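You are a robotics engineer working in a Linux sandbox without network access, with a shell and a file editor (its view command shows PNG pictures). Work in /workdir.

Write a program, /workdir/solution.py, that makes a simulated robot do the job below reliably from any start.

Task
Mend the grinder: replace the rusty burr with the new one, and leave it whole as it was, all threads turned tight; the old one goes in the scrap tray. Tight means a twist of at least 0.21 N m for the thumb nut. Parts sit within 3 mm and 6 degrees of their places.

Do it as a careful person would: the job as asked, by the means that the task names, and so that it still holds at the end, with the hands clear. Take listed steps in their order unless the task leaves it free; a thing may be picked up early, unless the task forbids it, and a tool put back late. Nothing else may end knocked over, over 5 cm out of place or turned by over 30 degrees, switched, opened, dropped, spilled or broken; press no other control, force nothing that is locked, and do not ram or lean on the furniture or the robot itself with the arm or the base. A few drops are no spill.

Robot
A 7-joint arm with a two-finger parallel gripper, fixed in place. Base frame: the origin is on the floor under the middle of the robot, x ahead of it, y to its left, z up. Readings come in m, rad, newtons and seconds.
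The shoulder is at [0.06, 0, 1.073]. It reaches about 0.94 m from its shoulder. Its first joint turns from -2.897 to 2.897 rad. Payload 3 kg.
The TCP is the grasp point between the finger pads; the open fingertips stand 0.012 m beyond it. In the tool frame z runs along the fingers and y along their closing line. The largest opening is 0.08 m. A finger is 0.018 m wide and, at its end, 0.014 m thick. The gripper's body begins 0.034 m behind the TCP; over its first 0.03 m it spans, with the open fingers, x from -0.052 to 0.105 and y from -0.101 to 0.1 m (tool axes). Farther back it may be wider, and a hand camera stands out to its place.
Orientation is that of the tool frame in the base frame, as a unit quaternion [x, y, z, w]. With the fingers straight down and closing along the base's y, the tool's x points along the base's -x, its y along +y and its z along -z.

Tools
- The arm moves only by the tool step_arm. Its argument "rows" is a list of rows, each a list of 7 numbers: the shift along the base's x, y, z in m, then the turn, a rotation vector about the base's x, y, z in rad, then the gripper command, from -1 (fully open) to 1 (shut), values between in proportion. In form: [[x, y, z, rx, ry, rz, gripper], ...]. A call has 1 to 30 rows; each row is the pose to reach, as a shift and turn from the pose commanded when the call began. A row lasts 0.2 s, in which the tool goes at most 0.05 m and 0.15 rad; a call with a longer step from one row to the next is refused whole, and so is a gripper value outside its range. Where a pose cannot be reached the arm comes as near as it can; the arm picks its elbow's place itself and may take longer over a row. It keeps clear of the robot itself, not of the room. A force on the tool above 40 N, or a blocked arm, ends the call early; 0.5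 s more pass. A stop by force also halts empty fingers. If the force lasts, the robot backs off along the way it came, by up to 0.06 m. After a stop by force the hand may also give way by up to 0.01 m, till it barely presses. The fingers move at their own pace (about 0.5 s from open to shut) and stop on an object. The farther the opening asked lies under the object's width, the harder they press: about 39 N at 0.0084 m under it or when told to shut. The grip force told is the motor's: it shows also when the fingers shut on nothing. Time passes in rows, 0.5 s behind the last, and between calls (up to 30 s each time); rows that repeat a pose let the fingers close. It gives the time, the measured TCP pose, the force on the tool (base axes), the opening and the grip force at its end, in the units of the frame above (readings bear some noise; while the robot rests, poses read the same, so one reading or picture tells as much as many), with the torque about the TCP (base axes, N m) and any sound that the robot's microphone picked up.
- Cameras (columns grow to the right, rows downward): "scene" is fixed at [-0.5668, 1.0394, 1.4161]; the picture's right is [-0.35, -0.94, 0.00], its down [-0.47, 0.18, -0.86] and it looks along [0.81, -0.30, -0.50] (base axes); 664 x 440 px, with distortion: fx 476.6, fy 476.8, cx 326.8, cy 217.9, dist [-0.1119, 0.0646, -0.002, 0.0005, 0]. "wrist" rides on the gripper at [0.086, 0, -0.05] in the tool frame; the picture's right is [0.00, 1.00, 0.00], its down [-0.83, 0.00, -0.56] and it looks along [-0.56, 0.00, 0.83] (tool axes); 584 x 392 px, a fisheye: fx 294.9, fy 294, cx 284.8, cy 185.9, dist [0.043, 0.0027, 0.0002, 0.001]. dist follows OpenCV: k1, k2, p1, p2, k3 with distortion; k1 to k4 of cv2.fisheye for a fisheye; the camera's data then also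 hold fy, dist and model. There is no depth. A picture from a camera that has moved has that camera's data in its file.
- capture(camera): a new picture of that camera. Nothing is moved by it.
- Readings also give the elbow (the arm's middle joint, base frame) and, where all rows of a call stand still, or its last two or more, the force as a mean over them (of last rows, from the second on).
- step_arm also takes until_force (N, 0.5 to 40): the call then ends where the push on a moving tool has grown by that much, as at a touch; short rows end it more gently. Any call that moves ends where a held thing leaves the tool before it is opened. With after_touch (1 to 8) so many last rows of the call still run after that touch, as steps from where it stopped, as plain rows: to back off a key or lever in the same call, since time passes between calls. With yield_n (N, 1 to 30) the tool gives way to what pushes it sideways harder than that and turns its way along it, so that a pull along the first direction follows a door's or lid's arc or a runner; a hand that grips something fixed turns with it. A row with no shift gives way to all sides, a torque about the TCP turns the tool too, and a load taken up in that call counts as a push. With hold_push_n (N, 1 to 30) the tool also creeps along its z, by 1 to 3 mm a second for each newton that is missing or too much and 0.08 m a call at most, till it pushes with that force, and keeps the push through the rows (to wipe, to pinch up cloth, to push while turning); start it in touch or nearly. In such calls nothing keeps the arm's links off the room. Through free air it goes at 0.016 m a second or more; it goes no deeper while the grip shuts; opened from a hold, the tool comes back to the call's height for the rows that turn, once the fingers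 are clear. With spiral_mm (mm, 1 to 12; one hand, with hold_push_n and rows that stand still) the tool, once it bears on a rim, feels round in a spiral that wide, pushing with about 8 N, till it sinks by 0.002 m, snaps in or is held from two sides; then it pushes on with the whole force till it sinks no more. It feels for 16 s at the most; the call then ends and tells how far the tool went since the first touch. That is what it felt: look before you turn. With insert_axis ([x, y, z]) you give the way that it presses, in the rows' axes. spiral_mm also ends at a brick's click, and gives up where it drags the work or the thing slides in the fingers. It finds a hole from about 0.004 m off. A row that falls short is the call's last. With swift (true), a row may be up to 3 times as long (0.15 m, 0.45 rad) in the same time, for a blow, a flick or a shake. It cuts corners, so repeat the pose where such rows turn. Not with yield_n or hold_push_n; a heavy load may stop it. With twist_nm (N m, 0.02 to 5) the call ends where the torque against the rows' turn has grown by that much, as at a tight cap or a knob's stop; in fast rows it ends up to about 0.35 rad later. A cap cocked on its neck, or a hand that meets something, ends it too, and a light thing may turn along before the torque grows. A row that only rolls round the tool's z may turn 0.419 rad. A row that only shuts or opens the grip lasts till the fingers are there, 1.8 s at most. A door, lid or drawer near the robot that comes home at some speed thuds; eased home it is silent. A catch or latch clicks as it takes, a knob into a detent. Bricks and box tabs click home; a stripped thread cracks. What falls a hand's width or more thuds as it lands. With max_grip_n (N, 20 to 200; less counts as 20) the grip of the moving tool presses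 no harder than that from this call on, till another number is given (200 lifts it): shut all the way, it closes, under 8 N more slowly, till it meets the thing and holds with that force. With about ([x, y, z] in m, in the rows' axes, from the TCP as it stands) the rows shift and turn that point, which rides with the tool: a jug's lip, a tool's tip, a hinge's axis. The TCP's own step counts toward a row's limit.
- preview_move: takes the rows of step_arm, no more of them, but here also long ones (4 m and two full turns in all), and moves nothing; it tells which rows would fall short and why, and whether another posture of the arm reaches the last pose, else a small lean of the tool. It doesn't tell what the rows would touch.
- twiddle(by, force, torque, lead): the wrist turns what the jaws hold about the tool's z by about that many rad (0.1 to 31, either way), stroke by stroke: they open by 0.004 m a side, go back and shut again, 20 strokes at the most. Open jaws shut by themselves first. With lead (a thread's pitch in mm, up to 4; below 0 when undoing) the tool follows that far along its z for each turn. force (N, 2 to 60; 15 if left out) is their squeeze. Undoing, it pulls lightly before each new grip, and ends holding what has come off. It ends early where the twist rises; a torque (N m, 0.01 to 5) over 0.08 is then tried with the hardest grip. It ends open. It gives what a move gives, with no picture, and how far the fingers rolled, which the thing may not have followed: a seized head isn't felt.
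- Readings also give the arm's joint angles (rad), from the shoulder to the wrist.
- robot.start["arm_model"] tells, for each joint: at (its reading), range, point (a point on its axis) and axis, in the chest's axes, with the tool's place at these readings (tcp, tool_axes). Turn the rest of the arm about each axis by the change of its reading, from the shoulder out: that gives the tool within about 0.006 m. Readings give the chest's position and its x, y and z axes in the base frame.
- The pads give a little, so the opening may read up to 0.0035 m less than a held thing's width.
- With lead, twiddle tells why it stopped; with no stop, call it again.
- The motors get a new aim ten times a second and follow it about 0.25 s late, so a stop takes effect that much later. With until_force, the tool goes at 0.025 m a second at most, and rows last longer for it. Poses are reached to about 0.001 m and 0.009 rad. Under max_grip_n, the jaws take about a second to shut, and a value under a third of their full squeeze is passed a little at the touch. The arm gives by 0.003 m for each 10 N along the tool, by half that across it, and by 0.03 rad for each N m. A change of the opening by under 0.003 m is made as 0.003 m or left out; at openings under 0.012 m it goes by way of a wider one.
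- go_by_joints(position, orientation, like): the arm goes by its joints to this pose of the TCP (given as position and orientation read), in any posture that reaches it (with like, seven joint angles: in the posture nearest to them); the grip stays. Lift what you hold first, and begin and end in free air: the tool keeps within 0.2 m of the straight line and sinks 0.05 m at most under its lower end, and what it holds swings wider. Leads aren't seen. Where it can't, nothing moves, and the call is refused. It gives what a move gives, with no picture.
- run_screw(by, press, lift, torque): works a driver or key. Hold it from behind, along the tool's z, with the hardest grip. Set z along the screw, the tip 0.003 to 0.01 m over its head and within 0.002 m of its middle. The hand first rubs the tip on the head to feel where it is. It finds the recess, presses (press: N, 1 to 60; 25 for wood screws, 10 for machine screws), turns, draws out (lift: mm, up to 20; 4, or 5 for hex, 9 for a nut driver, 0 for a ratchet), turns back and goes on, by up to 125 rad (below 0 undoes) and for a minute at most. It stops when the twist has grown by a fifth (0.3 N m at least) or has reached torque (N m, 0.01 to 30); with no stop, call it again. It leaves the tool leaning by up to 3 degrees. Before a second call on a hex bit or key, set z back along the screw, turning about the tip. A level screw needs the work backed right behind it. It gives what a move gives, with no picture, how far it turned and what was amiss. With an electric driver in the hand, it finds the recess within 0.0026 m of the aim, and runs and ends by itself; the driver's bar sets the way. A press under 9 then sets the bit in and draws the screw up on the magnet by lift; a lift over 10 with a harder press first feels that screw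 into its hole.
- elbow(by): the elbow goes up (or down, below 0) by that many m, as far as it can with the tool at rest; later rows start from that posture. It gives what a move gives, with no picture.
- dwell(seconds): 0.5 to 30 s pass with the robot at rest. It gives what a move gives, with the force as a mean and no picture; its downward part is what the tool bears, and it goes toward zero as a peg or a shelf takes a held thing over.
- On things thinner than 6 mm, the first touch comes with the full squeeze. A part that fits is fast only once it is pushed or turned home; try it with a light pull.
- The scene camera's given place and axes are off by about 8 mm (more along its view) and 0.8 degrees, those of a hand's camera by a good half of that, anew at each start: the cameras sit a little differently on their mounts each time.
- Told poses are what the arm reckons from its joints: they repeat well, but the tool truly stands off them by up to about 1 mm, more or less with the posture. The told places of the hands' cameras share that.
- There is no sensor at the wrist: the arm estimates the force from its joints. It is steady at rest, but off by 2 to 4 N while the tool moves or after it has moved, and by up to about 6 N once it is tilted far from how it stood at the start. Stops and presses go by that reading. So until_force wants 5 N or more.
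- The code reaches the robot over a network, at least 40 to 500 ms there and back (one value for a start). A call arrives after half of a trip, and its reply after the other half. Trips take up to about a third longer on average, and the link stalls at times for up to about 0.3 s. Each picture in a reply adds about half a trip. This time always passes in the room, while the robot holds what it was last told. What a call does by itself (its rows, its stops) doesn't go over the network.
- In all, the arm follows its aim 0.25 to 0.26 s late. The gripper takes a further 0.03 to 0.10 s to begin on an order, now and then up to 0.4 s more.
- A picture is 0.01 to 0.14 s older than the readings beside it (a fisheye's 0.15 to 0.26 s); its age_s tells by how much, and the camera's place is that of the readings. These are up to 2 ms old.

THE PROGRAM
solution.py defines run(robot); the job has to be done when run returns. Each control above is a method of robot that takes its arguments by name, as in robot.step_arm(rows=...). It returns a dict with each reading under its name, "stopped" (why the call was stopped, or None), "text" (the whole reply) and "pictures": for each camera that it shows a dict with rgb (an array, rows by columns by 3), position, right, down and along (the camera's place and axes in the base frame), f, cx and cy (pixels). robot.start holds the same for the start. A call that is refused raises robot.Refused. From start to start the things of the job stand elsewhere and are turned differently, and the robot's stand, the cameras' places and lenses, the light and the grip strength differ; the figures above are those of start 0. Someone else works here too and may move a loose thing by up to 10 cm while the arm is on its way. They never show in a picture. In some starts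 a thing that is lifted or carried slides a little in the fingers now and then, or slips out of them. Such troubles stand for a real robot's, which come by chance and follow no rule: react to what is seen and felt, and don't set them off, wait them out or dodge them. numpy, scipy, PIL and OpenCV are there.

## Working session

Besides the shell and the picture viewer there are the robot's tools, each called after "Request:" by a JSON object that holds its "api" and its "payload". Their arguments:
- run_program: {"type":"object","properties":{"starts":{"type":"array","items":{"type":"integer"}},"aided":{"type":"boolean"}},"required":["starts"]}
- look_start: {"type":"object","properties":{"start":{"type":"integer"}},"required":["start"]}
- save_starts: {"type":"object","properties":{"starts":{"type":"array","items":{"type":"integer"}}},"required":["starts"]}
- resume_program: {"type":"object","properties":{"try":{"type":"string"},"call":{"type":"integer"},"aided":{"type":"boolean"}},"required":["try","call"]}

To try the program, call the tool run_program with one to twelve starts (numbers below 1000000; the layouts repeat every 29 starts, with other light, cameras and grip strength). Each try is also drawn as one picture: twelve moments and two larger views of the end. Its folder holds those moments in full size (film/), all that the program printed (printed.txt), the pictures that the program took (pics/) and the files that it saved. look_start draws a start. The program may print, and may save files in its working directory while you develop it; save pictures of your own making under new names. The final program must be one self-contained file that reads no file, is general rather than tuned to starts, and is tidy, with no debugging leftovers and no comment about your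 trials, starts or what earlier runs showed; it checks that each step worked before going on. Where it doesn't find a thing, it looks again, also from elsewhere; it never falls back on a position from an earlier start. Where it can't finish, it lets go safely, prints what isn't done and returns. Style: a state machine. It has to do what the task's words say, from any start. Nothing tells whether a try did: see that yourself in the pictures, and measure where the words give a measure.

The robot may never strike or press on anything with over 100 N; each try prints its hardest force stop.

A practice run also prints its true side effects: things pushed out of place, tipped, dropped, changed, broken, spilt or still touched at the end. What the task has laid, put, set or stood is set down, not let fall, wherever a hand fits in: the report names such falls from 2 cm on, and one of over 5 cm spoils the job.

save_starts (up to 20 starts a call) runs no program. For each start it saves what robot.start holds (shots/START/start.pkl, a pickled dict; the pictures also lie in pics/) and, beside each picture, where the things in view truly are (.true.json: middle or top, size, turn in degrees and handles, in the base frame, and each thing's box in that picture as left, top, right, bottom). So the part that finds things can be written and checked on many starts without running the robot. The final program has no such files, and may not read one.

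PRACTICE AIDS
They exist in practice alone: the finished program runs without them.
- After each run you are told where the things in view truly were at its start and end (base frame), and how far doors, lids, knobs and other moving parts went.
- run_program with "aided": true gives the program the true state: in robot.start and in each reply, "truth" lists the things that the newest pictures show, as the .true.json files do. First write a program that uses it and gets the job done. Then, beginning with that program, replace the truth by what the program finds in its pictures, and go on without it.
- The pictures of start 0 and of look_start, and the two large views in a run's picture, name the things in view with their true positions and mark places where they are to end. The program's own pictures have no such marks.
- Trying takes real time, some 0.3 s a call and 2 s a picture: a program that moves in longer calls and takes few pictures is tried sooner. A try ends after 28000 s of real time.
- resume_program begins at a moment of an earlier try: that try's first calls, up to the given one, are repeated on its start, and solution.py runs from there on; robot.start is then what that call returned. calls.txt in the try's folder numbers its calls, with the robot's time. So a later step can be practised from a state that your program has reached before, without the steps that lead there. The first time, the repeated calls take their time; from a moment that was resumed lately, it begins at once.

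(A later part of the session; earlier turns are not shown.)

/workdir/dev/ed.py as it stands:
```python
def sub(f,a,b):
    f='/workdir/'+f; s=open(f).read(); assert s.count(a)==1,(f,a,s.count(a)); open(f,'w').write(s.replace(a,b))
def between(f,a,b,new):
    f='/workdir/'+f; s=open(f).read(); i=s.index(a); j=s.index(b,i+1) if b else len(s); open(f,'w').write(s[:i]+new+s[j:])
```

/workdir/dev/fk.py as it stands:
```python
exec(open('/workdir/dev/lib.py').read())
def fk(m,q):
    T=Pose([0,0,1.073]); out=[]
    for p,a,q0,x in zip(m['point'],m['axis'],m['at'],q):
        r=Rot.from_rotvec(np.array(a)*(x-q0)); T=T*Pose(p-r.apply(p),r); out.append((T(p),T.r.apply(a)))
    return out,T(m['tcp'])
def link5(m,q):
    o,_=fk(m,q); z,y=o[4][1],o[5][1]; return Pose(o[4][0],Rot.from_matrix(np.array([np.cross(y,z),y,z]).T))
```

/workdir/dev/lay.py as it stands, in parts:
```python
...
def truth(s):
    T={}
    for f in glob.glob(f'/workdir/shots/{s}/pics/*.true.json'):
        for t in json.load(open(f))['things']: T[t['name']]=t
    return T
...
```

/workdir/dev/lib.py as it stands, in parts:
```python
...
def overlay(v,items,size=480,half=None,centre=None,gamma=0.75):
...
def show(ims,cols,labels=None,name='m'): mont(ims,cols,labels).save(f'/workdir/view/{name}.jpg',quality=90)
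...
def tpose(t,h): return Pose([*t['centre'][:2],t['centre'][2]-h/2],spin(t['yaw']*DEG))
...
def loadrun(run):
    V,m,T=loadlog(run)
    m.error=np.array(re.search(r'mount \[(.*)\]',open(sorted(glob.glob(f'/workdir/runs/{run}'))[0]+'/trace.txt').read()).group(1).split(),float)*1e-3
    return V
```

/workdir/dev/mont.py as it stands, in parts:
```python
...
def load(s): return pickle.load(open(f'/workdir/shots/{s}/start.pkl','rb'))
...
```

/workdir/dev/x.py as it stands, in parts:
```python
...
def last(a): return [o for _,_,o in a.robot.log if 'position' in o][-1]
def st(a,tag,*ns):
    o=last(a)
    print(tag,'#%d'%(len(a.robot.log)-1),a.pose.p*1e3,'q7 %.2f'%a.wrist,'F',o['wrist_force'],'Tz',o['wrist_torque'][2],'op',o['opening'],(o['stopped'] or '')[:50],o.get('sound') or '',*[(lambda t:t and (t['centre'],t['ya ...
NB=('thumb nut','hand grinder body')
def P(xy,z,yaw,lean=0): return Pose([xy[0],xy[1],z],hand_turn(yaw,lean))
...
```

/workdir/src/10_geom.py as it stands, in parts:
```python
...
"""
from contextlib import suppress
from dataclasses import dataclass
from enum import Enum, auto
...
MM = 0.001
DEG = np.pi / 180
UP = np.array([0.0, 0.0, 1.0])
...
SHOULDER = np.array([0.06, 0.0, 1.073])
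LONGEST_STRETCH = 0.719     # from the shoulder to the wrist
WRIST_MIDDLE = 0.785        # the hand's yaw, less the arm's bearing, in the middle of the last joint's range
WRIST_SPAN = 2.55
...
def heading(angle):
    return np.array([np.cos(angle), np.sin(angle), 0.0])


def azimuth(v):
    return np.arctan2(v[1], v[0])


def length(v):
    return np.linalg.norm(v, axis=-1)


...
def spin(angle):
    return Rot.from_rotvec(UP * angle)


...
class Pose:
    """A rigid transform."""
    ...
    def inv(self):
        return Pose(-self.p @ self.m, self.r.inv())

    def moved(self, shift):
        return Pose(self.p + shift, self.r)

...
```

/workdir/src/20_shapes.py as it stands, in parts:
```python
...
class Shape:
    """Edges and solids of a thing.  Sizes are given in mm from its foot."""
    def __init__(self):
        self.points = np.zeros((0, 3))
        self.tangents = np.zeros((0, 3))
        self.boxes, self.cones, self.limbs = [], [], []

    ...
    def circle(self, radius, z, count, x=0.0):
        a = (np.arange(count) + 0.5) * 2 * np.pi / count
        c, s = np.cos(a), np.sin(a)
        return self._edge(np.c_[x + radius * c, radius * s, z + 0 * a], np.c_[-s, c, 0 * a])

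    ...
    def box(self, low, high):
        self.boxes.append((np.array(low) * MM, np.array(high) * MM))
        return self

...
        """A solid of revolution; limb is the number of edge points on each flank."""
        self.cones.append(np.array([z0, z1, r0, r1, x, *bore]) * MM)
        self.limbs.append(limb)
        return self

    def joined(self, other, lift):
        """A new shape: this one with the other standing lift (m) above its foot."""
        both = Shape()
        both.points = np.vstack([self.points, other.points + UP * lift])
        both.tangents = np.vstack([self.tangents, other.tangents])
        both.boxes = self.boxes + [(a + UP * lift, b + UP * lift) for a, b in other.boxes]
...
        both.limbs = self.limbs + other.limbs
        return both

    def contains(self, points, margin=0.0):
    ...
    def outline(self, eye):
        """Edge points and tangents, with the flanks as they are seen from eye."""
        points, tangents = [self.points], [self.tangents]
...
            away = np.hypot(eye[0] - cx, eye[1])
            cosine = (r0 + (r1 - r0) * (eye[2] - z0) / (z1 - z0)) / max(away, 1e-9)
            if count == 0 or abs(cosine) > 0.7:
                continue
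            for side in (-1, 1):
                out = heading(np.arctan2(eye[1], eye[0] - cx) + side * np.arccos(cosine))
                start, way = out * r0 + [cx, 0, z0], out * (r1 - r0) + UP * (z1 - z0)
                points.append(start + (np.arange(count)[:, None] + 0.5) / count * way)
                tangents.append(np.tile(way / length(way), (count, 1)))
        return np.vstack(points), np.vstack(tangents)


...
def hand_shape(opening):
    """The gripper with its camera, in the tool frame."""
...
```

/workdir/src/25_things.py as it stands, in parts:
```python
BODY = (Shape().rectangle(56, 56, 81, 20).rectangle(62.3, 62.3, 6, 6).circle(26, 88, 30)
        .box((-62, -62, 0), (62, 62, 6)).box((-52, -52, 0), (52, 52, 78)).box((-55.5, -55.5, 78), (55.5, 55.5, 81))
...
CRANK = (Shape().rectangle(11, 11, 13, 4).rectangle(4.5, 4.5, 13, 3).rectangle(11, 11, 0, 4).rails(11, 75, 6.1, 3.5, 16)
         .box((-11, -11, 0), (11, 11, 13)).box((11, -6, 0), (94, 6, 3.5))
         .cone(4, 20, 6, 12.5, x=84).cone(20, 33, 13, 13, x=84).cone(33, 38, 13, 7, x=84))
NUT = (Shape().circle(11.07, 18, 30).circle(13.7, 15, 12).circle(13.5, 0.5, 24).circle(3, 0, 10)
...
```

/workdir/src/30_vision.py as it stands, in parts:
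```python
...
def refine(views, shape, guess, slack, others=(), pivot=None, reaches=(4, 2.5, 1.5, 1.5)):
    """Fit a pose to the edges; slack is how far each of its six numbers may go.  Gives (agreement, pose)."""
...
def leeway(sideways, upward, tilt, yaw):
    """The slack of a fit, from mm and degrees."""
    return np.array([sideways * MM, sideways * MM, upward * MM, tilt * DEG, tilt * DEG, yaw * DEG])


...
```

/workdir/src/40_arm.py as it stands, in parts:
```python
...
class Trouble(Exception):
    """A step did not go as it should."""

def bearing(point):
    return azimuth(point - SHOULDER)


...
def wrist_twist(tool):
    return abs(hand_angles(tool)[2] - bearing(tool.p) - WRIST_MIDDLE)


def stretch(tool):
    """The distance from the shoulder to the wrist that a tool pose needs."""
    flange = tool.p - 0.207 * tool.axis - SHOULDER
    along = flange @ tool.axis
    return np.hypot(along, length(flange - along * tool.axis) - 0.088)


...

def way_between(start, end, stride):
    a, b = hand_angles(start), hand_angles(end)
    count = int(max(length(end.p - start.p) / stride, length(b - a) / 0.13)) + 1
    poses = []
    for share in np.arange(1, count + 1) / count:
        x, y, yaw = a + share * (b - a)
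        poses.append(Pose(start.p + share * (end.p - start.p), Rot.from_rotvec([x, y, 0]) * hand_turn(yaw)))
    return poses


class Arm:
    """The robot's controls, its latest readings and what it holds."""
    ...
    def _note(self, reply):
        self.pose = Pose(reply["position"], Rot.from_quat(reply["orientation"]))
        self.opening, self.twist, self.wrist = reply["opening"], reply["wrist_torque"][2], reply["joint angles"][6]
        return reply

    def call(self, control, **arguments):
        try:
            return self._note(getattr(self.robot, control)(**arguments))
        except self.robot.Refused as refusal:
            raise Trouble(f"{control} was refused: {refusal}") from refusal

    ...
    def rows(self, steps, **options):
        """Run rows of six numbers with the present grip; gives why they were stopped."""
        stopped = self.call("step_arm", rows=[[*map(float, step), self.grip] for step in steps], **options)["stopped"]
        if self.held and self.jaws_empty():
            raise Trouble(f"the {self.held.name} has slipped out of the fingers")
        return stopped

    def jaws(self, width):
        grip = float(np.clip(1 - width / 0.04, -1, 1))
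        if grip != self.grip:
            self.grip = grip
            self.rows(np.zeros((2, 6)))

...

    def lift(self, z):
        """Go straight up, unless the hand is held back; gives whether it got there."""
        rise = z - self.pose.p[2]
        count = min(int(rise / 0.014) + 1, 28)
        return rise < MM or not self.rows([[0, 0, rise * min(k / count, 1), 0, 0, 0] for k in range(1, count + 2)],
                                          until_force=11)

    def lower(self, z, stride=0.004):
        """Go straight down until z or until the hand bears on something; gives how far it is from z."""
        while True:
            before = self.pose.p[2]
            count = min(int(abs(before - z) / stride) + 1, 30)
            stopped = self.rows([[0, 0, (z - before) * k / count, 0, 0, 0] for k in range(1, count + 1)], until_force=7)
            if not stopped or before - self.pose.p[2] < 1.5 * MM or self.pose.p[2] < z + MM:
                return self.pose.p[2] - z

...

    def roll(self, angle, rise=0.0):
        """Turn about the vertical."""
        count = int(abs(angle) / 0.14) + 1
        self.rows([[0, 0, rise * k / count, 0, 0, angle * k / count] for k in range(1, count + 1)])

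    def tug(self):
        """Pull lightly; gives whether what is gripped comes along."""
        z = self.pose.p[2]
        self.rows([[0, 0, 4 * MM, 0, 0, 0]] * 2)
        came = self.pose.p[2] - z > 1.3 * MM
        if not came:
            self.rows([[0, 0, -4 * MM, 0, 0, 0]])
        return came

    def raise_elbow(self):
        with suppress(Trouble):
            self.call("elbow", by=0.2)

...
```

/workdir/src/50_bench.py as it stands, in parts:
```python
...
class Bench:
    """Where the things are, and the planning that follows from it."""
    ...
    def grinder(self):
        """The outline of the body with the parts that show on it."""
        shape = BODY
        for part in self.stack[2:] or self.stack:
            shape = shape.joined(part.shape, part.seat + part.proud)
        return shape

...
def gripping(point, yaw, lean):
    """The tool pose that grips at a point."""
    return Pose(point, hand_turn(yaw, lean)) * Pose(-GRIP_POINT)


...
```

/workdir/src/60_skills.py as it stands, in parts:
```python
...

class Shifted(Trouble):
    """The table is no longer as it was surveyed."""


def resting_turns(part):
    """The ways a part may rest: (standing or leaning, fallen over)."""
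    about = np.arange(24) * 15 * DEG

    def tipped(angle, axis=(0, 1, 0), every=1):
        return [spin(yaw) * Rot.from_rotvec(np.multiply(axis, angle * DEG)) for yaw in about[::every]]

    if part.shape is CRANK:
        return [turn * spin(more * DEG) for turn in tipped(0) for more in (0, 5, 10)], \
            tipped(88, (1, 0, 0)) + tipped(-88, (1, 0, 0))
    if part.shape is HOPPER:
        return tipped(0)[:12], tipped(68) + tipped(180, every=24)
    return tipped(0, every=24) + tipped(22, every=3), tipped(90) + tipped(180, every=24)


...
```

View /workdir/view/m.jpg

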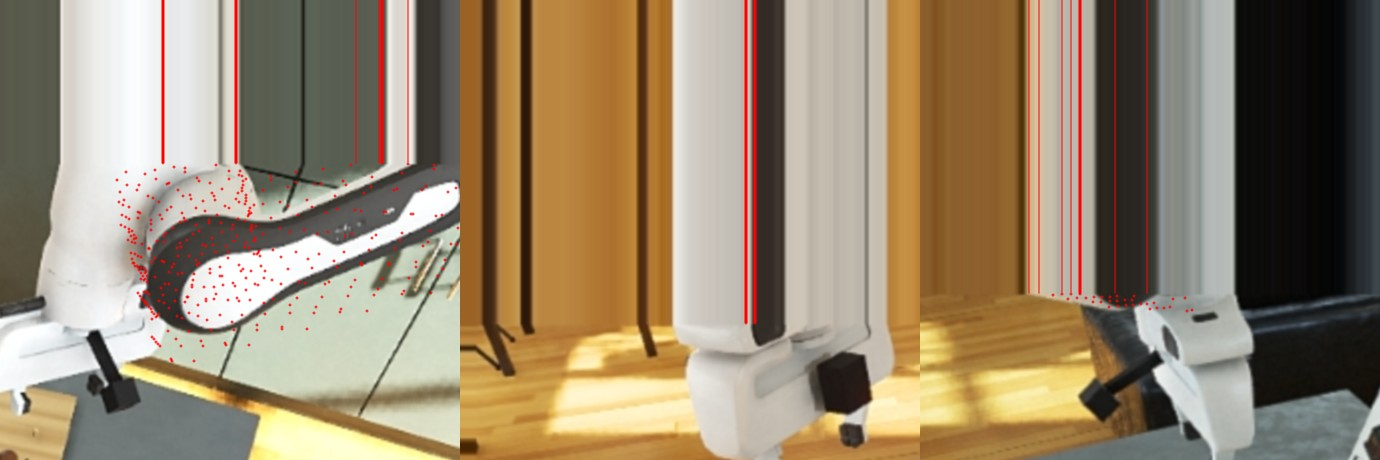

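```bash
cd /workdir && python3 - <<'E'
import sys; sys.path.insert(0,'dev')
from ed import *
f='src/10_geom.py'
sub(f,'LONGEST_STRETCH = 0.719     # from the shoulder to the wrist\n','''UPPER_ARM, LOWER_ARM, ELBOW_OFFSET = 0.316, 0.384, 0.0825
WRIST_OFFSET, HAND_LENGTH = 0.088, 0.207
WRIST_ROLLS = np.arange(-3.4, 1.85, 0.03)   # the last joint's usable readings
''')
f='src/20_shapes.py'
sub(f,'self.boxes, self.cones, self.limbs = [], [], []','self.boxes, self.cones, self.limbs, self.balls = [], [], [], []')
sub(f,'    def joined(self','''    def ball(self, radius, x, z):
        """The outline of a ball."""
        self.balls.append((np.array([x, 0, z]) * MM, radius * MM))
        return self

    def joined(self''')
sub(f,'''other.limbs
''','''other.limbs
        both.balls = self.balls + [(centre + UP * lift, radius) for centre, radius in other.balls]
''')
sub(f,'''        return np.vstack(points), np.vstack(tangents)''','''        for centre, radius in self.balls:
            away = length(eye - centre)
            rim = Shape().circle(np.sqrt(max(1 - (radius / away) ** 2, 0)) * radius / MM, radius ** 2 / away / MM, 30)
            facing = Pose(centre, Rot.from_euler("ZY", [azimuth(eye - centre), np.arccos((eye - centre)[2] / away)]))
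            points.append(facing(rim.points))
            tangents.append(facing.r.apply(rim.tangents))
        return np.vstack(points), np.vstack(tangents)''')
f='src/25_things.py'
sub(f,'.cone(4, 20, 6, 12.5, x=84).cone(20, 33, 13, 13, x=84).cone(33, 38, 13, 7, x=84))',
 '.ball(13, x=84, z=25)\n         .cone(4, 14, 5, 6, x=84).cone(14, 25, 6.5, 13, x=84).cone(25, 37, 13, 5, x=84))')
sub(f,'(94, 6, 3.5))\n         .ball','(94, 6, 3.5)).ball')
sub(f,'BODY = (Shape()','''FOREARM = Shape().box((-52, -52, -52), (52, 52, 52)).box((-48, 30, -230), (48, 128, 48)).cone(-400, -220, 58, 58)
BODY = (Shape()''')
f='src/40_arm.py'
between(f,'def stretch(','def way_between','''class Posture:
    """How the arm stands, with its elbow up, when the tool has a given pose."""

    def __init__(self, tool):
        upper, lower = np.hypot(UPPER_ARM, ELBOW_OFFSET), np.hypot(LOWER_ARM, ELBOW_OFFSET)
        cosine, sine = np.cos(WRIST_ROLLS)[:, None], np.sin(WRIST_ROLLS)[:, None]
        out, hinge = sine * tool.m[:, 1] - cosine * tool.m[:, 0], sine * tool.m[:, 0] + cosine * tool.m[:, 1]
        wrist = tool.p - HAND_LENGTH * tool.axis - WRIST_OFFSET * out - SHOULDER
        span, pan = np.clip(length(wrist), 0.1, upper + lower - 1e-6), azimuth(wrist.T)
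        drop = np.arccos(wrist[:, 2] / length(wrist))
        pitches = [drop + side * (np.arccos((near ** 2 + span ** 2 - far ** 2) / (2 * near * span))
                                  + np.arcsin(ELBOW_OFFSET / near))
                   for side, near, far in ((-1, upper, lower), (1, lower, upper))]
        along = np.c_[np.sin(pitches[1]) * np.cos(pan), np.sin(pitches[1]) * np.sin(pan), np.cos(pitches[1])]
        askew, bend = np.abs((along * hinge).sum(1)), np.arctan2((along * out).sum(1), along @ tool.axis)
        i = np.argmin(askew - 0.05 * bend)
        upright = Rot.from_euler("ZY", [pan[i], pitches[1][i]])
        roll = azimuth(upright.inv().apply(hinge[i]))
        self.joints = [pan[i], pitches[0][i], 0.0, pitches[1][i] - pitches[0][i], roll, bend[i], WRIST_ROLLS[i]]
        self.forearm = Pose(SHOULDER + wrist[i], upright * spin(roll))
        self.slack = upper + lower - length(wrist[i])
        self.possible = -2 * MM < self.slack < 0.46 and askew[i] < 0.05 and abs(roll) < 2.6 and -0.4 < bend[i] < 2.2


def strain(tool):
    """How awkward a tool pose is for the arm; infinite where it is out of reach."""
    posture, twist = Posture(tool), wrist_twist(tool)
    if twist > WRIST_SPAN or not posture.possible:
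        return np.inf
    roll, bend = posture.joints[4:6]
    return (0.15 * twist + 0.3 * abs(roll) + 3 * max(0.55 - bend, 0)
            + 25 * max(0.05 - posture.slack, posture.slack - 0.38, 0))


def within_reach(tool):
    """The tool pose, drawn in toward the shoulder if it is too far out."""
    return tool.moved(heading(bearing(tool.p)) * 1.1 * min(Posture(tool).slack - 2 * MM, 0))


''')
sub(f,'self.opening, self.twist, self.wrist = reply["opening"], reply["wrist_torque"][2], reply["joint angles"][6]','self.opening, self.twist, self.joints = reply["opening"], reply["wrist_torque"][2], reply["joint angles"]')
sub(f,'''        stopped = self.call("step_arm", rows=[[*map(float, step), self.grip] for step in steps], **options)["stopped"]
''','''        reply = self.call("step_arm", rows=[[*map(float, step), self.grip] for step in steps], **options)
''')
sub(f,'''fingers")
        return stopped
''','''fingers")
        if "leant on" in reply["text"] and steps[-1][2] <= 0:
            raise Trouble("the arm has touched something")
        return reply["stopped"]
''')
between(f,'    def lift(self','    def lower(','''    def lift(self, z):
        """Go straight up, unless the hand is held back."""
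        rise = z - self.pose.p[2]
        count = min(int(rise / 0.014) + 1, 28)
        if rise > MM and self.rows([[0, 0, rise * min(k / count, 1), 0, 0, 0] for k in range(1, count + 2)], until_force=11):
            raise HeldBack("the hand was held back on its way up")

''')
sub(f,'def bearing(point)','''class HeldBack(Trouble):
    """The hand, or what it holds, is caught on something."""


class Shifted(Trouble):
    """The table is no longer as it was surveyed."""


def bearing(point)''')
between(f,'    def roll(self','    def tug(','''    def roll(self, angle, pace=0.4, rise=0.0, **options):
        """Turn about the vertical, by pace in each row; gives why it was stopped."""
        count, axis = int(abs(angle) / pace) + 1, -self.pose.axis
        return self.rows([np.r_[UP * rise, axis * angle] * k / count for k in range(1, count + 1)], **options)

''')
between(f,'    def raise_elbow(self',None,'''    def awry(self):
        """Whether the forearm lies much otherwise than the planning takes it to."""
        forearm = Rot.from_euler("ZYZ", self.joints[:3]) * Rot.from_euler("YZ", self.joints[3:5])
        return (forearm.inv() * Posture(self.pose).forearm.r).magnitude() > 0.35

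    def compose(self):
        """Take the planned posture, with the tool where it is."""
        self.call("go_by_joints", position=self.pose.p.tolist(), orientation=self.pose.r.as_quat().tolist(),
                  like=[float(angle) for angle in Posture(self.pose).joints])
''')
sub('src/10_geom.py','from contextlib import suppress\n','')
between('src/60_skills.py','class Shifted','def resting_turns','')
E
cat > dev/t8.py <<'E'
exec(open('/workdir/dev/fk.py').read())
for run in sorted(glob.glob('/workdir/runs/027*')):
    L=pickle.load(open(run+'/log.pkl','rb')); d=[]
    for i,(n,k,o) in enumerate(L):
        if 'position' not in o: continue
        t=Pose(o['position'],Rot.from_quat(o['orientation'])); P=Posture(t); q=o['joint angles']; F=link5(L[0][2]['arm_model'],q)
        fr=Rot.from_euler("ZYZ", q[:3]) * Rot.from_euler("YZ", q[3:5]); assert (fr.inv()*F.r).magnitude()<.02
        d.append((fr.inv()*P.forearm.r).magnitude())
        if i==25: print(np.array(q),np.array(P.joints),(F.p-P.forearm.p)*1e3)
    print(np.percentile(d,[25,50,75,90]))
t0=time.time(); [strain(t) for _ in range(200)]; print((time.time()-t0)*5,'ms',len(FOREARM.skin),len(hand_shape(.05).skin))
for r in(.4,.5,.6,.7,.76,.8,.85):
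    print(r,np.array([strain(gripping(np.array([.06+r,0,.826]),y*DEG,48*DEG)) for y in range(-90,200,22)]).round(1))
V=loadrun('027_start3'); b=Bench(); ims=[]
for i in(20,22,24,26):
    t=V[i].truth['hand grinder body']; p=tpose(t,.18); f,p=refine([V[i]],b.grinder(),p,leeway(2,0,0,2))
    ims.append(overlay(V[i],[(b.grinder(),p)],300,half=45,centre=p([.084,0,.18])))
show(ims,4)
E
python3 dev/t8.py
cat > dev/e19.py <<'E'
def run(robot):
    a=Arm(robot); a.grip=0.6; N=NB+('grinder crank',)
    a.jaws(.038); a.roll(np.pi/2); st(a,'start',*N)
    for k in range(14):
        a.jaws(.016); y=a.pose.yaw; s=a.roll(-np.pi,.11,-.0005,twist_nm=.2)
        if k<2 or k>9 or s: st(a,'roll %d %.0f'%(k,(y-a.pose.yaw)%(2*np.pi)/DEG),*N)
        if s: break
        a.jaws(.038); a.roll(np.pi)
    a.jaws(.038); T=[a.twist]; a.jaws(.016)
    for k in range(36):
        a.roll(-.8*DEG); T.append(a.twist)
        if a.twist-T[0]>.36: break
    a.jaws(.038); print(T,a.twist); st(a,'end',*N)
    a.lift(1.0); a.call('elbow',by=-.08); print(a.joints,a.awry(),last(a)['t']); st(a,'e')
    a.compose(); print(a.joints,a.awry(),last(a)['t']); st(a,'c')
E
./mk.sh e19
```

```text
[ 1.24  0.6  -0.38  1.73 -1.1   0.17 -1.62] [ 0.93  0.57  0.    1.7   0.21  0.31 -1.51] [-4.97 -3.36 -6.37]
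[1.57 1.59 1.61 1.66]
[ 1.33  0.18 -0.27  2.25 -1.8   0.27 -1.02] [ 1.08  0.17  0.    2.25 -0.25  0.3  -1.03] [0.02 0.48 0.7 ]
[1.55 1.61 1.67 1.71]
[ 0.93  0.21  0.31  2.15 -1.6   0.36 -1.3 ] [ 1.22  0.2   0.    2.14  0.01  0.31 -1.3 ] [-0.72 -0.18  0.36]
[1.56 1.69 1.77 1.8 ]
[ 0.05  0.06  0.82  2.41 -1.89  0.35 -0.98] [ 0.86  0.04  0.    2.41 -0.3   0.31 -0.97] [-0.38 -1.04 -0.95]
[0.81 1.68 1.83 1.87]
[ 1.05  0.25 -0.06  2.14 -1.72  0.29 -1.12] [ 0.99  0.25  0.    2.14 -0.16  0.3  -1.12] [ 0.22 -0.21  0.5 ]
[1.56 1.6  1.64 1.68]
[ 0.37  0.3  -0.38  2.1  -1.65  0.21 -1.13] [ 0.02  0.28  0.    2.1  -0.13  0.3  -1.15] [0.92 0.37 0.6 ]
[1.53 1.58 1.86 2.06]
0.19390225410461426 ms 3354 2204
0.4 [inf 1.  0.8 0.7 0.6 0.5 0.4 0.3 0.3 0.2 0.8 1.3 1.6 inf]
0.5 [1.1 1.  0.8 0.7 0.6 0.5 0.4 0.3 0.3 0.2 0.3 0.6 1.1 inf]
0.6 [1.1 1.  0.8 1.1 1.3 1.  0.4 0.3 0.3 0.3 0.2 0.8 1.6 inf]
0.7 [1.1 1.7 inf inf inf inf inf 1.3 0.3 0.3 0.3 0.9 2.  inf]
0.76 [1.8 inf inf inf inf inf inf inf 1.3 0.3 0.3 0.9 2.1 inf]
0.8 [inf inf inf inf inf inf inf inf inf 0.9 0.3 0.9 2.1 inf]
0.85 [inf inf inf inf inf inf inf inf inf inf 1.1 1.2 2.3 inf]
736 solution.py
```

View /workdir/view/m.jpg

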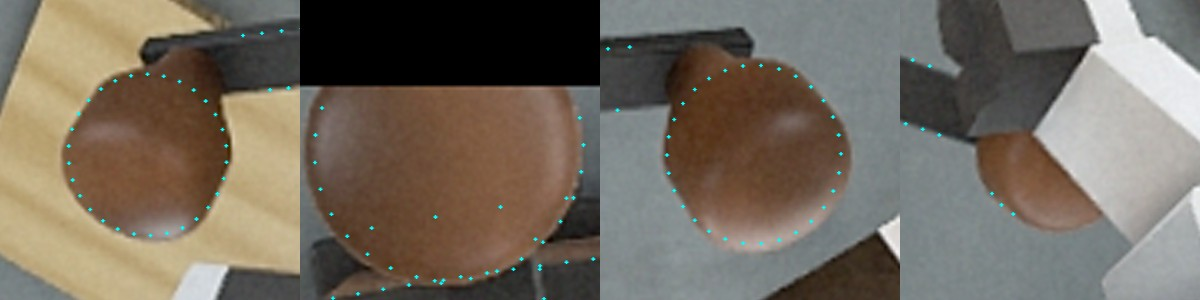

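Request:
{"api": "resume_program", "payload": {"try": "027_start25", "call": 318, "aided": true}}

```text
start 25: the program crashed; ended at 742 s after 2 calls; force stops 0; side effects: none; picture: runs/028_start25/film.png
truly, at the start (base frame, m): hand grinder body middle [0.272, 0.659, 0.81], turned -37.0 degrees; new burr middle [0.131, 0.712, 0.735], turned 108.0 degrees; ring burr middle [0.272, 0.659, 0.82], turned -37.0 degrees; bean hopper middle [0.272, 0.659, 0.852], turned -37.0 degrees; grinder crank middle [0.306, 0.633, 0.895], turned -37.0 degrees; thumb nut middle [0.272, 0.659, 0.898], turned -37.0 degrees; mill scrap top [0.024, 0.775, 0.724], turned -39.0 degrees; grinder parts board middle [0.537, 0.541, 0.73], turned -18.0 degrees
truly, at the end (base frame, m): hand grinder body middle [0.272, 0.659, 0.81], turned -37.0 degrees; new burr middle [0.272, 0.659, 0.819], turned -120.0 degrees; ring burr middle [0.271, 0.66, 0.82], turned -35.0 degrees; bean hopper middle [0.272, 0.659, 0.852], turned -37.0 degrees; grinder crank middle [0.308, 0.632, 0.892], turned -37.0 degrees; thumb nut middle [0.272, 0.659, 0.904], turned 26.0 degrees; rusty burr middle [0.022, 0.772, 0.739], turned -4.0 degrees; mill scrap top [0.024, 0.775, 0.724], turned -39.0 degrees; scrap tray middle [0.024, 0.775, 0.734], turned -39.0 degrees; grinder parts board middle [0.537, 0.541, 0.73], turned -18.0 degrees
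Traceback (most recent call last):
  File "solution.py", line 735, in run
    try: _run(r)
         ~~~~^^^
  File "solution.py", line 702, in run
    a.jaws(.038); a.roll(np.pi/2); st(a,'start',*N)
                                   ~~^^^^^^^^^^^^^^
  File "solution.py", line 696, in st
    print(tag,'#%d'%(len(a.robot.log)-1),a.pose.p*1e3,'q7 %.2f'%a.wrist,'F',o['wrist_force'],'Tz',o['wrist_torque'][2],'op',o['opening'],(o['stopped'] or '')[:50],o.get('sound') or '',*[(lambda t:t and (t['centre'],t['yaw'],t['tilt']))(a.robot.truth.get(n)) for n in ns])
                                                                ^^^^^^^
AttributeError: 'Arm' object has no attribute 'wrist'. Did you mean: 'twist'?
```

```bash
cd /workdir && ls && wc -l src/* && cat mk.sh && cat src/10_geom.py src/20_shapes.py src/25_things.py
```

```text
data
dev
mk.sh
pics
runs
shots
solution.py
src
start0
view
  115 src/10_geom.py
  130 src/20_shapes.py
   30 src/25_things.py
  255 src/30_vision.py
  114 src/35_site.py
  191 src/40_arm.py
  231 src/50_bench.py
  201 src/60_skills.py
  342 src/70_job.py
 1609 total
#!/bin/sh
# mk.sh eN : experiment ; mk.sh dev : program + recorder ; mk.sh : final
cd /workdir
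case "$1" in
 e*) cat src/[1234]0_*.py dev/x.py dev/$1.py dev/rec.py > solution.py;;
 dev) cat src/*.py dev/trace.py dev/rec.py > solution.py;;
 *) cat src/*.py > solution.py;;
esac
python3 -m py_compile solution.py && rm -rf __pycache__ && wc -l solution.py
"""Replace the rusty burr of a hand coffee grinder.

The job is a state machine (class Job).  Every part is located by fitting its
outline to pictures of the hand camera, and every step is checked by sight,
by the opening of the jaws or by the force before the next one begins.
"""
from dataclasses import dataclass
from enum import Enum, auto
from functools import cached_property, lru_cache
from typing import Callable

import cv2
import numpy as np
from scipy import ndimage
from scipy.spatial.transform import Rotation as Rot

MM = 0.001
DEG = np.pi / 180
UP = np.array([0.0, 0.0, 1.0])
FINGERS_DOWN = Rot.from_quat([0, 1, 0, 0])

SHOULDER = np.array([0.06, 0.0, 1.073])
UPPER_ARM, LOWER_ARM, ELBOW_OFFSET = 0.316, 0.384, 0.0825
WRIST_OFFSET, HAND_LENGTH = 0.088, 0.207
WRIST_ROLLS = np.arange(-3.4, 1.85, 0.03)   # the last joint's usable readings
WRIST_MIDDLE = 0.785        # the hand's yaw, less the arm's bearing, in the middle of the last joint's range
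WRIST_SPAN = 2.55
LEAN_LIMITS = (-25 * DEG, 50 * DEG)     # beyond these the hand meets the table
TABLE_HEIGHT = 0.72         # nominal; it is measured by touch
FINGERTIP = 0.0125          # beyond the TCP, with the jaws shut
GRIP_POINT = np.array([0.0, 0.0, 0.003])    # where parts are held, in the tool frame
SQUEEZE = 0.011             # how far under a thing's width the jaws are sent
LENS = np.array([0.086, 0.0, -0.05])    # the hand camera in the tool frame
SIGHT = np.array([-0.56, 0.0, 0.83])
TIGHT = 0.21                # N m


# ---------------------------------------------------------------- geometry

def wrap(angle, period=2 * np.pi):
    return (angle + period / 2) % period - period / 2


def heading(angle):
    return np.array([np.cos(angle), np.sin(angle), 0.0])


def azimuth(v):
    return np.arctan2(v[1], v[0])


def length(v):
    return np.linalg.norm(v, axis=-1)


def at_height(point, z):
    return np.array([point[0], point[1], z])


def spin(angle):
    return Rot.from_rotvec(UP * angle)


def hand_turn(yaw, lean=0.0):
    """Tool orientation: fingers down, leaned so that the camera rises."""
    return spin(yaw) * FINGERS_DOWN * Rot.from_rotvec([0, lean, 0])


class Pose:
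    """A rigid transform."""

    def __init__(self, p=(0, 0, 0), r=None):
        self.p = np.array(p, float)
        self.r = Rot.identity() if r is None else r
        self.m = self.r.as_matrix()

    def __call__(self, points):
        return np.asarray(points) @ self.m.T + self.p

    def __mul__(self, other):
        return Pose(self(other.p), self.r * other.r)

    def local(self, points):
        return (np.asarray(points) - self.p) @ self.m

    def inv(self):
        return Pose(-self.p @ self.m, self.r.inv())

    def moved(self, shift):
        return Pose(self.p + shift, self.r)

    def changed(self, change, pivot=0 * UP):
        """Shifted (3) and turned about the pivot (3), all in its own axes."""
        turn = Rot.from_rotvec(change[3:6])
        return self * Pose(change[:3] + pivot - turn.apply(pivot), turn)

    def raised(self, by):
        return Pose(self.p + UP * by, self.r)

    def at(self, z):
        return Pose(at_height(self.p, z), self.r)

    @property
    def axis(self):
        return self.m[:, 2]

    @property
    def tilt(self):
        return np.arccos(np.clip(self.m[2, 2], -1, 1))

    @property
    def yaw(self):
        return azimuth(self.m[:, 0])


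# ------------------------------------------------------------------ shapes

class Shape:
    """Edges and solids of a thing.  Sizes are given in mm from its foot."""

    def __init__(self):
        self.points = np.zeros((0, 3))
        self.tangents = np.zeros((0, 3))
        self.boxes, self.cones, self.limbs, self.balls = [], [], [], []

    def _edge(self, points, tangents):
        self.points = np.vstack([self.points, points * MM])
        self.tangents = np.vstack([self.tangents, tangents])
        return self

    def circle(self, radius, z, count, x=0.0):
        a = (np.arange(count) + 0.5) * 2 * np.pi / count
        c, s = np.cos(a), np.sin(a)
        return self._edge(np.c_[x + radius * c, radius * s, z + 0 * a], np.c_[-s, c, 0 * a])

    def line(self, start, end, count):
        way = np.subtract(end, start, dtype=float)
        along = (np.arange(count)[:, None] + 1) / (count + 1)
        return self._edge(start + along * way, np.tile(way / length(way), (count, 1)))

    def rails(self, x0, x1, half, z, count):
        return self.line((x0, -half, z), (x1, -half, z), count).line((x1, half, z), (x0, half, z), count)

    def rectangle(self, half_x, half_y, z, count):
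        self.rails(-half_x, half_x, half_y, z, count)
        self.line((half_x, -half_y, z), (half_x, half_y, z), count)
        return self.line((-half_x, half_y, z), (-half_x, -half_y, z), count)

    def box(self, low, high):
        self.boxes.append((np.array(low) * MM, np.array(high) * MM))
        return self

    def cone(self, z0, z1, r0, r1, x=0.0, limb=0, bore=(0, 0)):
        """A solid of revolution; limb is the number of edge points on each flank."""
        self.cones.append(np.array([z0, z1, r0, r1, x, *bore]) * MM)
        self.limbs.append(limb)
        return self

    def ball(self, radius, x, z):
        """The outline of a ball."""
        self.balls.append((np.array([x, 0, z]) * MM, radius * MM))
        return self

    def joined(self, other, lift):
        """A new shape: this one with the other standing lift (m) above its foot."""
        both = Shape()
        both.points = np.vstack([self.points, other.points + UP * lift])
        both.tangents = np.vstack([self.tangents, other.tangents])
        both.boxes = self.boxes + [(a + UP * lift, b + UP * lift) for a, b in other.boxes]
        both.cones = self.cones + [c + [lift, lift, 0, 0, 0, 0, 0] for c in other.cones]
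        both.limbs = self.limbs + other.limbs
        both.balls = self.balls + [(centre + UP * lift, radius) for centre, radius in other.balls]
        return both

    def contains(self, points, margin=0.0):
        x, y, z = points[..., 0], points[..., 1], points[..., 2]
        hit = np.zeros(x.shape, bool)
        for low, high in self.boxes:
            a, b = low - margin, high + margin
            hit |= (x > a[0]) & (x < b[0]) & (y > a[1]) & (y < b[1]) & (z > a[2]) & (z < b[2])
        for z0, z1, r0, r1, cx, b0, b1 in self.cones:
            share, out = np.clip((z - z0) / (z1 - z0), 0, 1), np.hypot(x - cx, y)
            hit |= ((z > z0 - margin) & (z < z1 + margin)
                    & (out < r0 + (r1 - r0) * share + margin) & (out >= b0 + (b1 - b0) * share - margin))
        return hit

    @cached_property
    def solids(self):
        """For each solid, points spread over its surface."""
        clouds, gap = [], 9 * MM
        for low, high in self.boxes:
            axes = [np.linspace(a, b, int((b - a) / gap) + 2) for a, b in zip(low, high)]
            grid = np.stack(np.meshgrid(*axes), -1).reshape(-1, 3)
            clouds.append(grid[((grid == low) | (grid == high)).any(1)])
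        for z0, z1, r0, r1, cx, *_ in self.cones:
            a, t = np.meshgrid(np.linspace(0, 2 * np.pi, 4 * int(3 + 1.2 * max(r0, r1) / gap), endpoint=False),
                               np.linspace(0, 1, int((z1 - z0) / gap) + 2))
            r = r0 + t * (r1 - r0)
            clouds.append(np.stack([cx + r * np.cos(a), r * np.sin(a), z0 + t * (z1 - z0)], -1).reshape(-1, 3))
        return clouds

    @cached_property
    def skin(self):
        return np.vstack(self.solids)

    @cached_property
    def middle(self):
        return (self.skin.min(0) + self.skin.max(0)) / 2

    def outline(self, eye):
        """Edge points and tangents, with the flanks as they are seen from eye."""
        points, tangents = [self.points], [self.tangents]
        for (z0, z1, r0, r1, cx, *_), count in zip(self.cones, self.limbs):
            away = np.hypot(eye[0] - cx, eye[1])
            cosine = (r0 + (r1 - r0) * (eye[2] - z0) / (z1 - z0)) / max(away, 1e-9)
            if count == 0 or abs(cosine) > 0.7:
                continue
            for side in (-1, 1):
                out = heading(np.arctan2(eye[1], eye[0] - cx) + side * np.arccos(cosine))
                start, way = out * r0 + [cx, 0, z0], out * (r1 - r0) + UP * (z1 - z0)
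                points.append(start + (np.arange(count)[:, None] + 0.5) / count * way)
                tangents.append(np.tile(way / length(way), (count, 1)))
        for centre, radius in self.balls:
            away = length(eye - centre)
            rim = Shape().circle(np.sqrt(max(1 - (radius / away) ** 2, 0)) * radius / MM, radius ** 2 / away / MM, 30)
            facing = Pose(centre, Rot.from_euler("ZY", [azimuth(eye - centre), np.arccos((eye - centre)[2] / away)]))
            points.append(facing(rim.points))
            tangents.append(facing.r.apply(rim.tangents))
        return np.vstack(points), np.vstack(tangents)


@lru_cache(maxsize=32)
def hand_shape(opening):
    """The gripper with its camera, in the tool frame."""
    half = opening / 2 / MM
    shape = (Shape().box((-22, -102, -60), (22, 102, -35)).box((-30, -102, -105), (30, 102, -60))
             .box((-53, -16, -95), (-22, 16, -55)).box((88, -14, -85), (112, 14, -50))
             .cone(-260, -105, 55, 46))
    for side in (-1, 1):
        for inner, outer, z0, z1, width in ((0, 15, -10, 12, 10), (5, 21, -20, -10, 10), (10, 27, -35, -20, 11)):
            y = sorted([side * (half + inner), side * (half + outer)])
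            shape.box((-width, y[0], z0), (width, y[1], z1))
    return shape


FOREARM = Shape().box((-52, -52, -52), (52, 52, 52)).box((-48, 30, -230), (48, 128, 48)).cone(-400, -220, 58, 58)
BODY = (Shape().rectangle(56, 56, 81, 20).rectangle(62.3, 62.3, 6, 6).circle(26, 88, 30)
        .box((-62, -62, 0), (62, 62, 6)).box((-52, -52, 0), (52, 52, 78)).box((-55.5, -55.5, 78), (55.5, 55.5, 81))
        .cone(81, 88, 30, 30).cone(88, 167, 5.3, 5.3, limb=6).cone(168, 180, 3, 3, limb=4))
BURR = (Shape().circle(6.2, 30, 24).circle(9.6, 30, 24).circle(14.6, 16, 12).circle(14.6, 0.5, 24).circle(6.2, 0, 24)
        .cone(0, 16, 14.6, 14.6, limb=4).cone(16, 30, 14.4, 9.6, limb=4))
RING = (Shape().circle(12.4, 32, 40).circle(24.8, 31, 40).circle(24.8, 0.5, 40).circle(16.6, 0, 60)
        .cone(0, 31, 24.8, 24.8, limb=8, bore=(16.6, 12.5)))
HOPPER = (Shape().circle(48.14, 44.2, 60).circle(44.8, 44.2, 60).circle(11, 48, 16).circle(6.2, 48, 16)
          .circle(29, 0, 30).rails(-44, -12, 4.3, 42.7, 7).rails(12, 44, 4.3, 42.7, 7)
          .cone(0, 14, 29, 29, limb=3).cone(14, 30, 29, 42).cone(30, 42.5, 42, 48).cone(42, 48, 11, 11))
CRANK = (Shape().rectangle(11, 11, 13, 4).rectangle(4.5, 4.5, 13, 3).rectangle(11, 11, 0, 4).rails(11, 75, 6.1, 3.5, 16)
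         .box((-11, -11, 0), (11, 11, 13)).box((11, -6, 0), (94, 6, 3.5)).ball(13, x=84, z=25)
         .cone(4, 14, 5, 6, x=84).cone(14, 25, 6.5, 13, x=84).cone(25, 37, 13, 5, x=84))
NUT = (Shape().circle(11.07, 18, 30).circle(13.7, 15, 12).circle(13.5, 0.5, 24).circle(3, 0, 10)
       .cone(0, 15, 13.6, 13.6, limb=4).cone(15, 18, 13.6, 11))
BOARD = (Shape().rectangle(150, 120, 8, 30).box((-150, -120, 0), (150, 120, 8))   # its pegs may be at either end
         .box((96, -4, 8), (104, 4, 20)).box((96, -74, 8), (104, -66, 20))
         .box((-104, -4, 8), (-96, 4, 20)).box((-104, 66, 8), (-96, 74, 20)))
TRAY = (Shape().rails(-55, 55, 50, 28, 18).line((65, -40, 28), (65, 40, 28), 14).line((-65, -40, 28), (-65, 40, 28), 14)
        .box((-65, -50, 0), (65, 50, 4)).box((-65, -50, 0), (65, -47, 28)).box((-65, 47, 0), (65, 50, 28))
        .box((-65, -50, 0), (-62, 50, 28)).box((62, -50, 0), (65, 50, 28)))

SHAFT_TOP = 0.180           # heights over the grinder's foot
NUT_TOP = 0.187
THREAD_LENGTH = 0.0062
PITCH = 0.001
TRAY_FLOOR = 0.004
```

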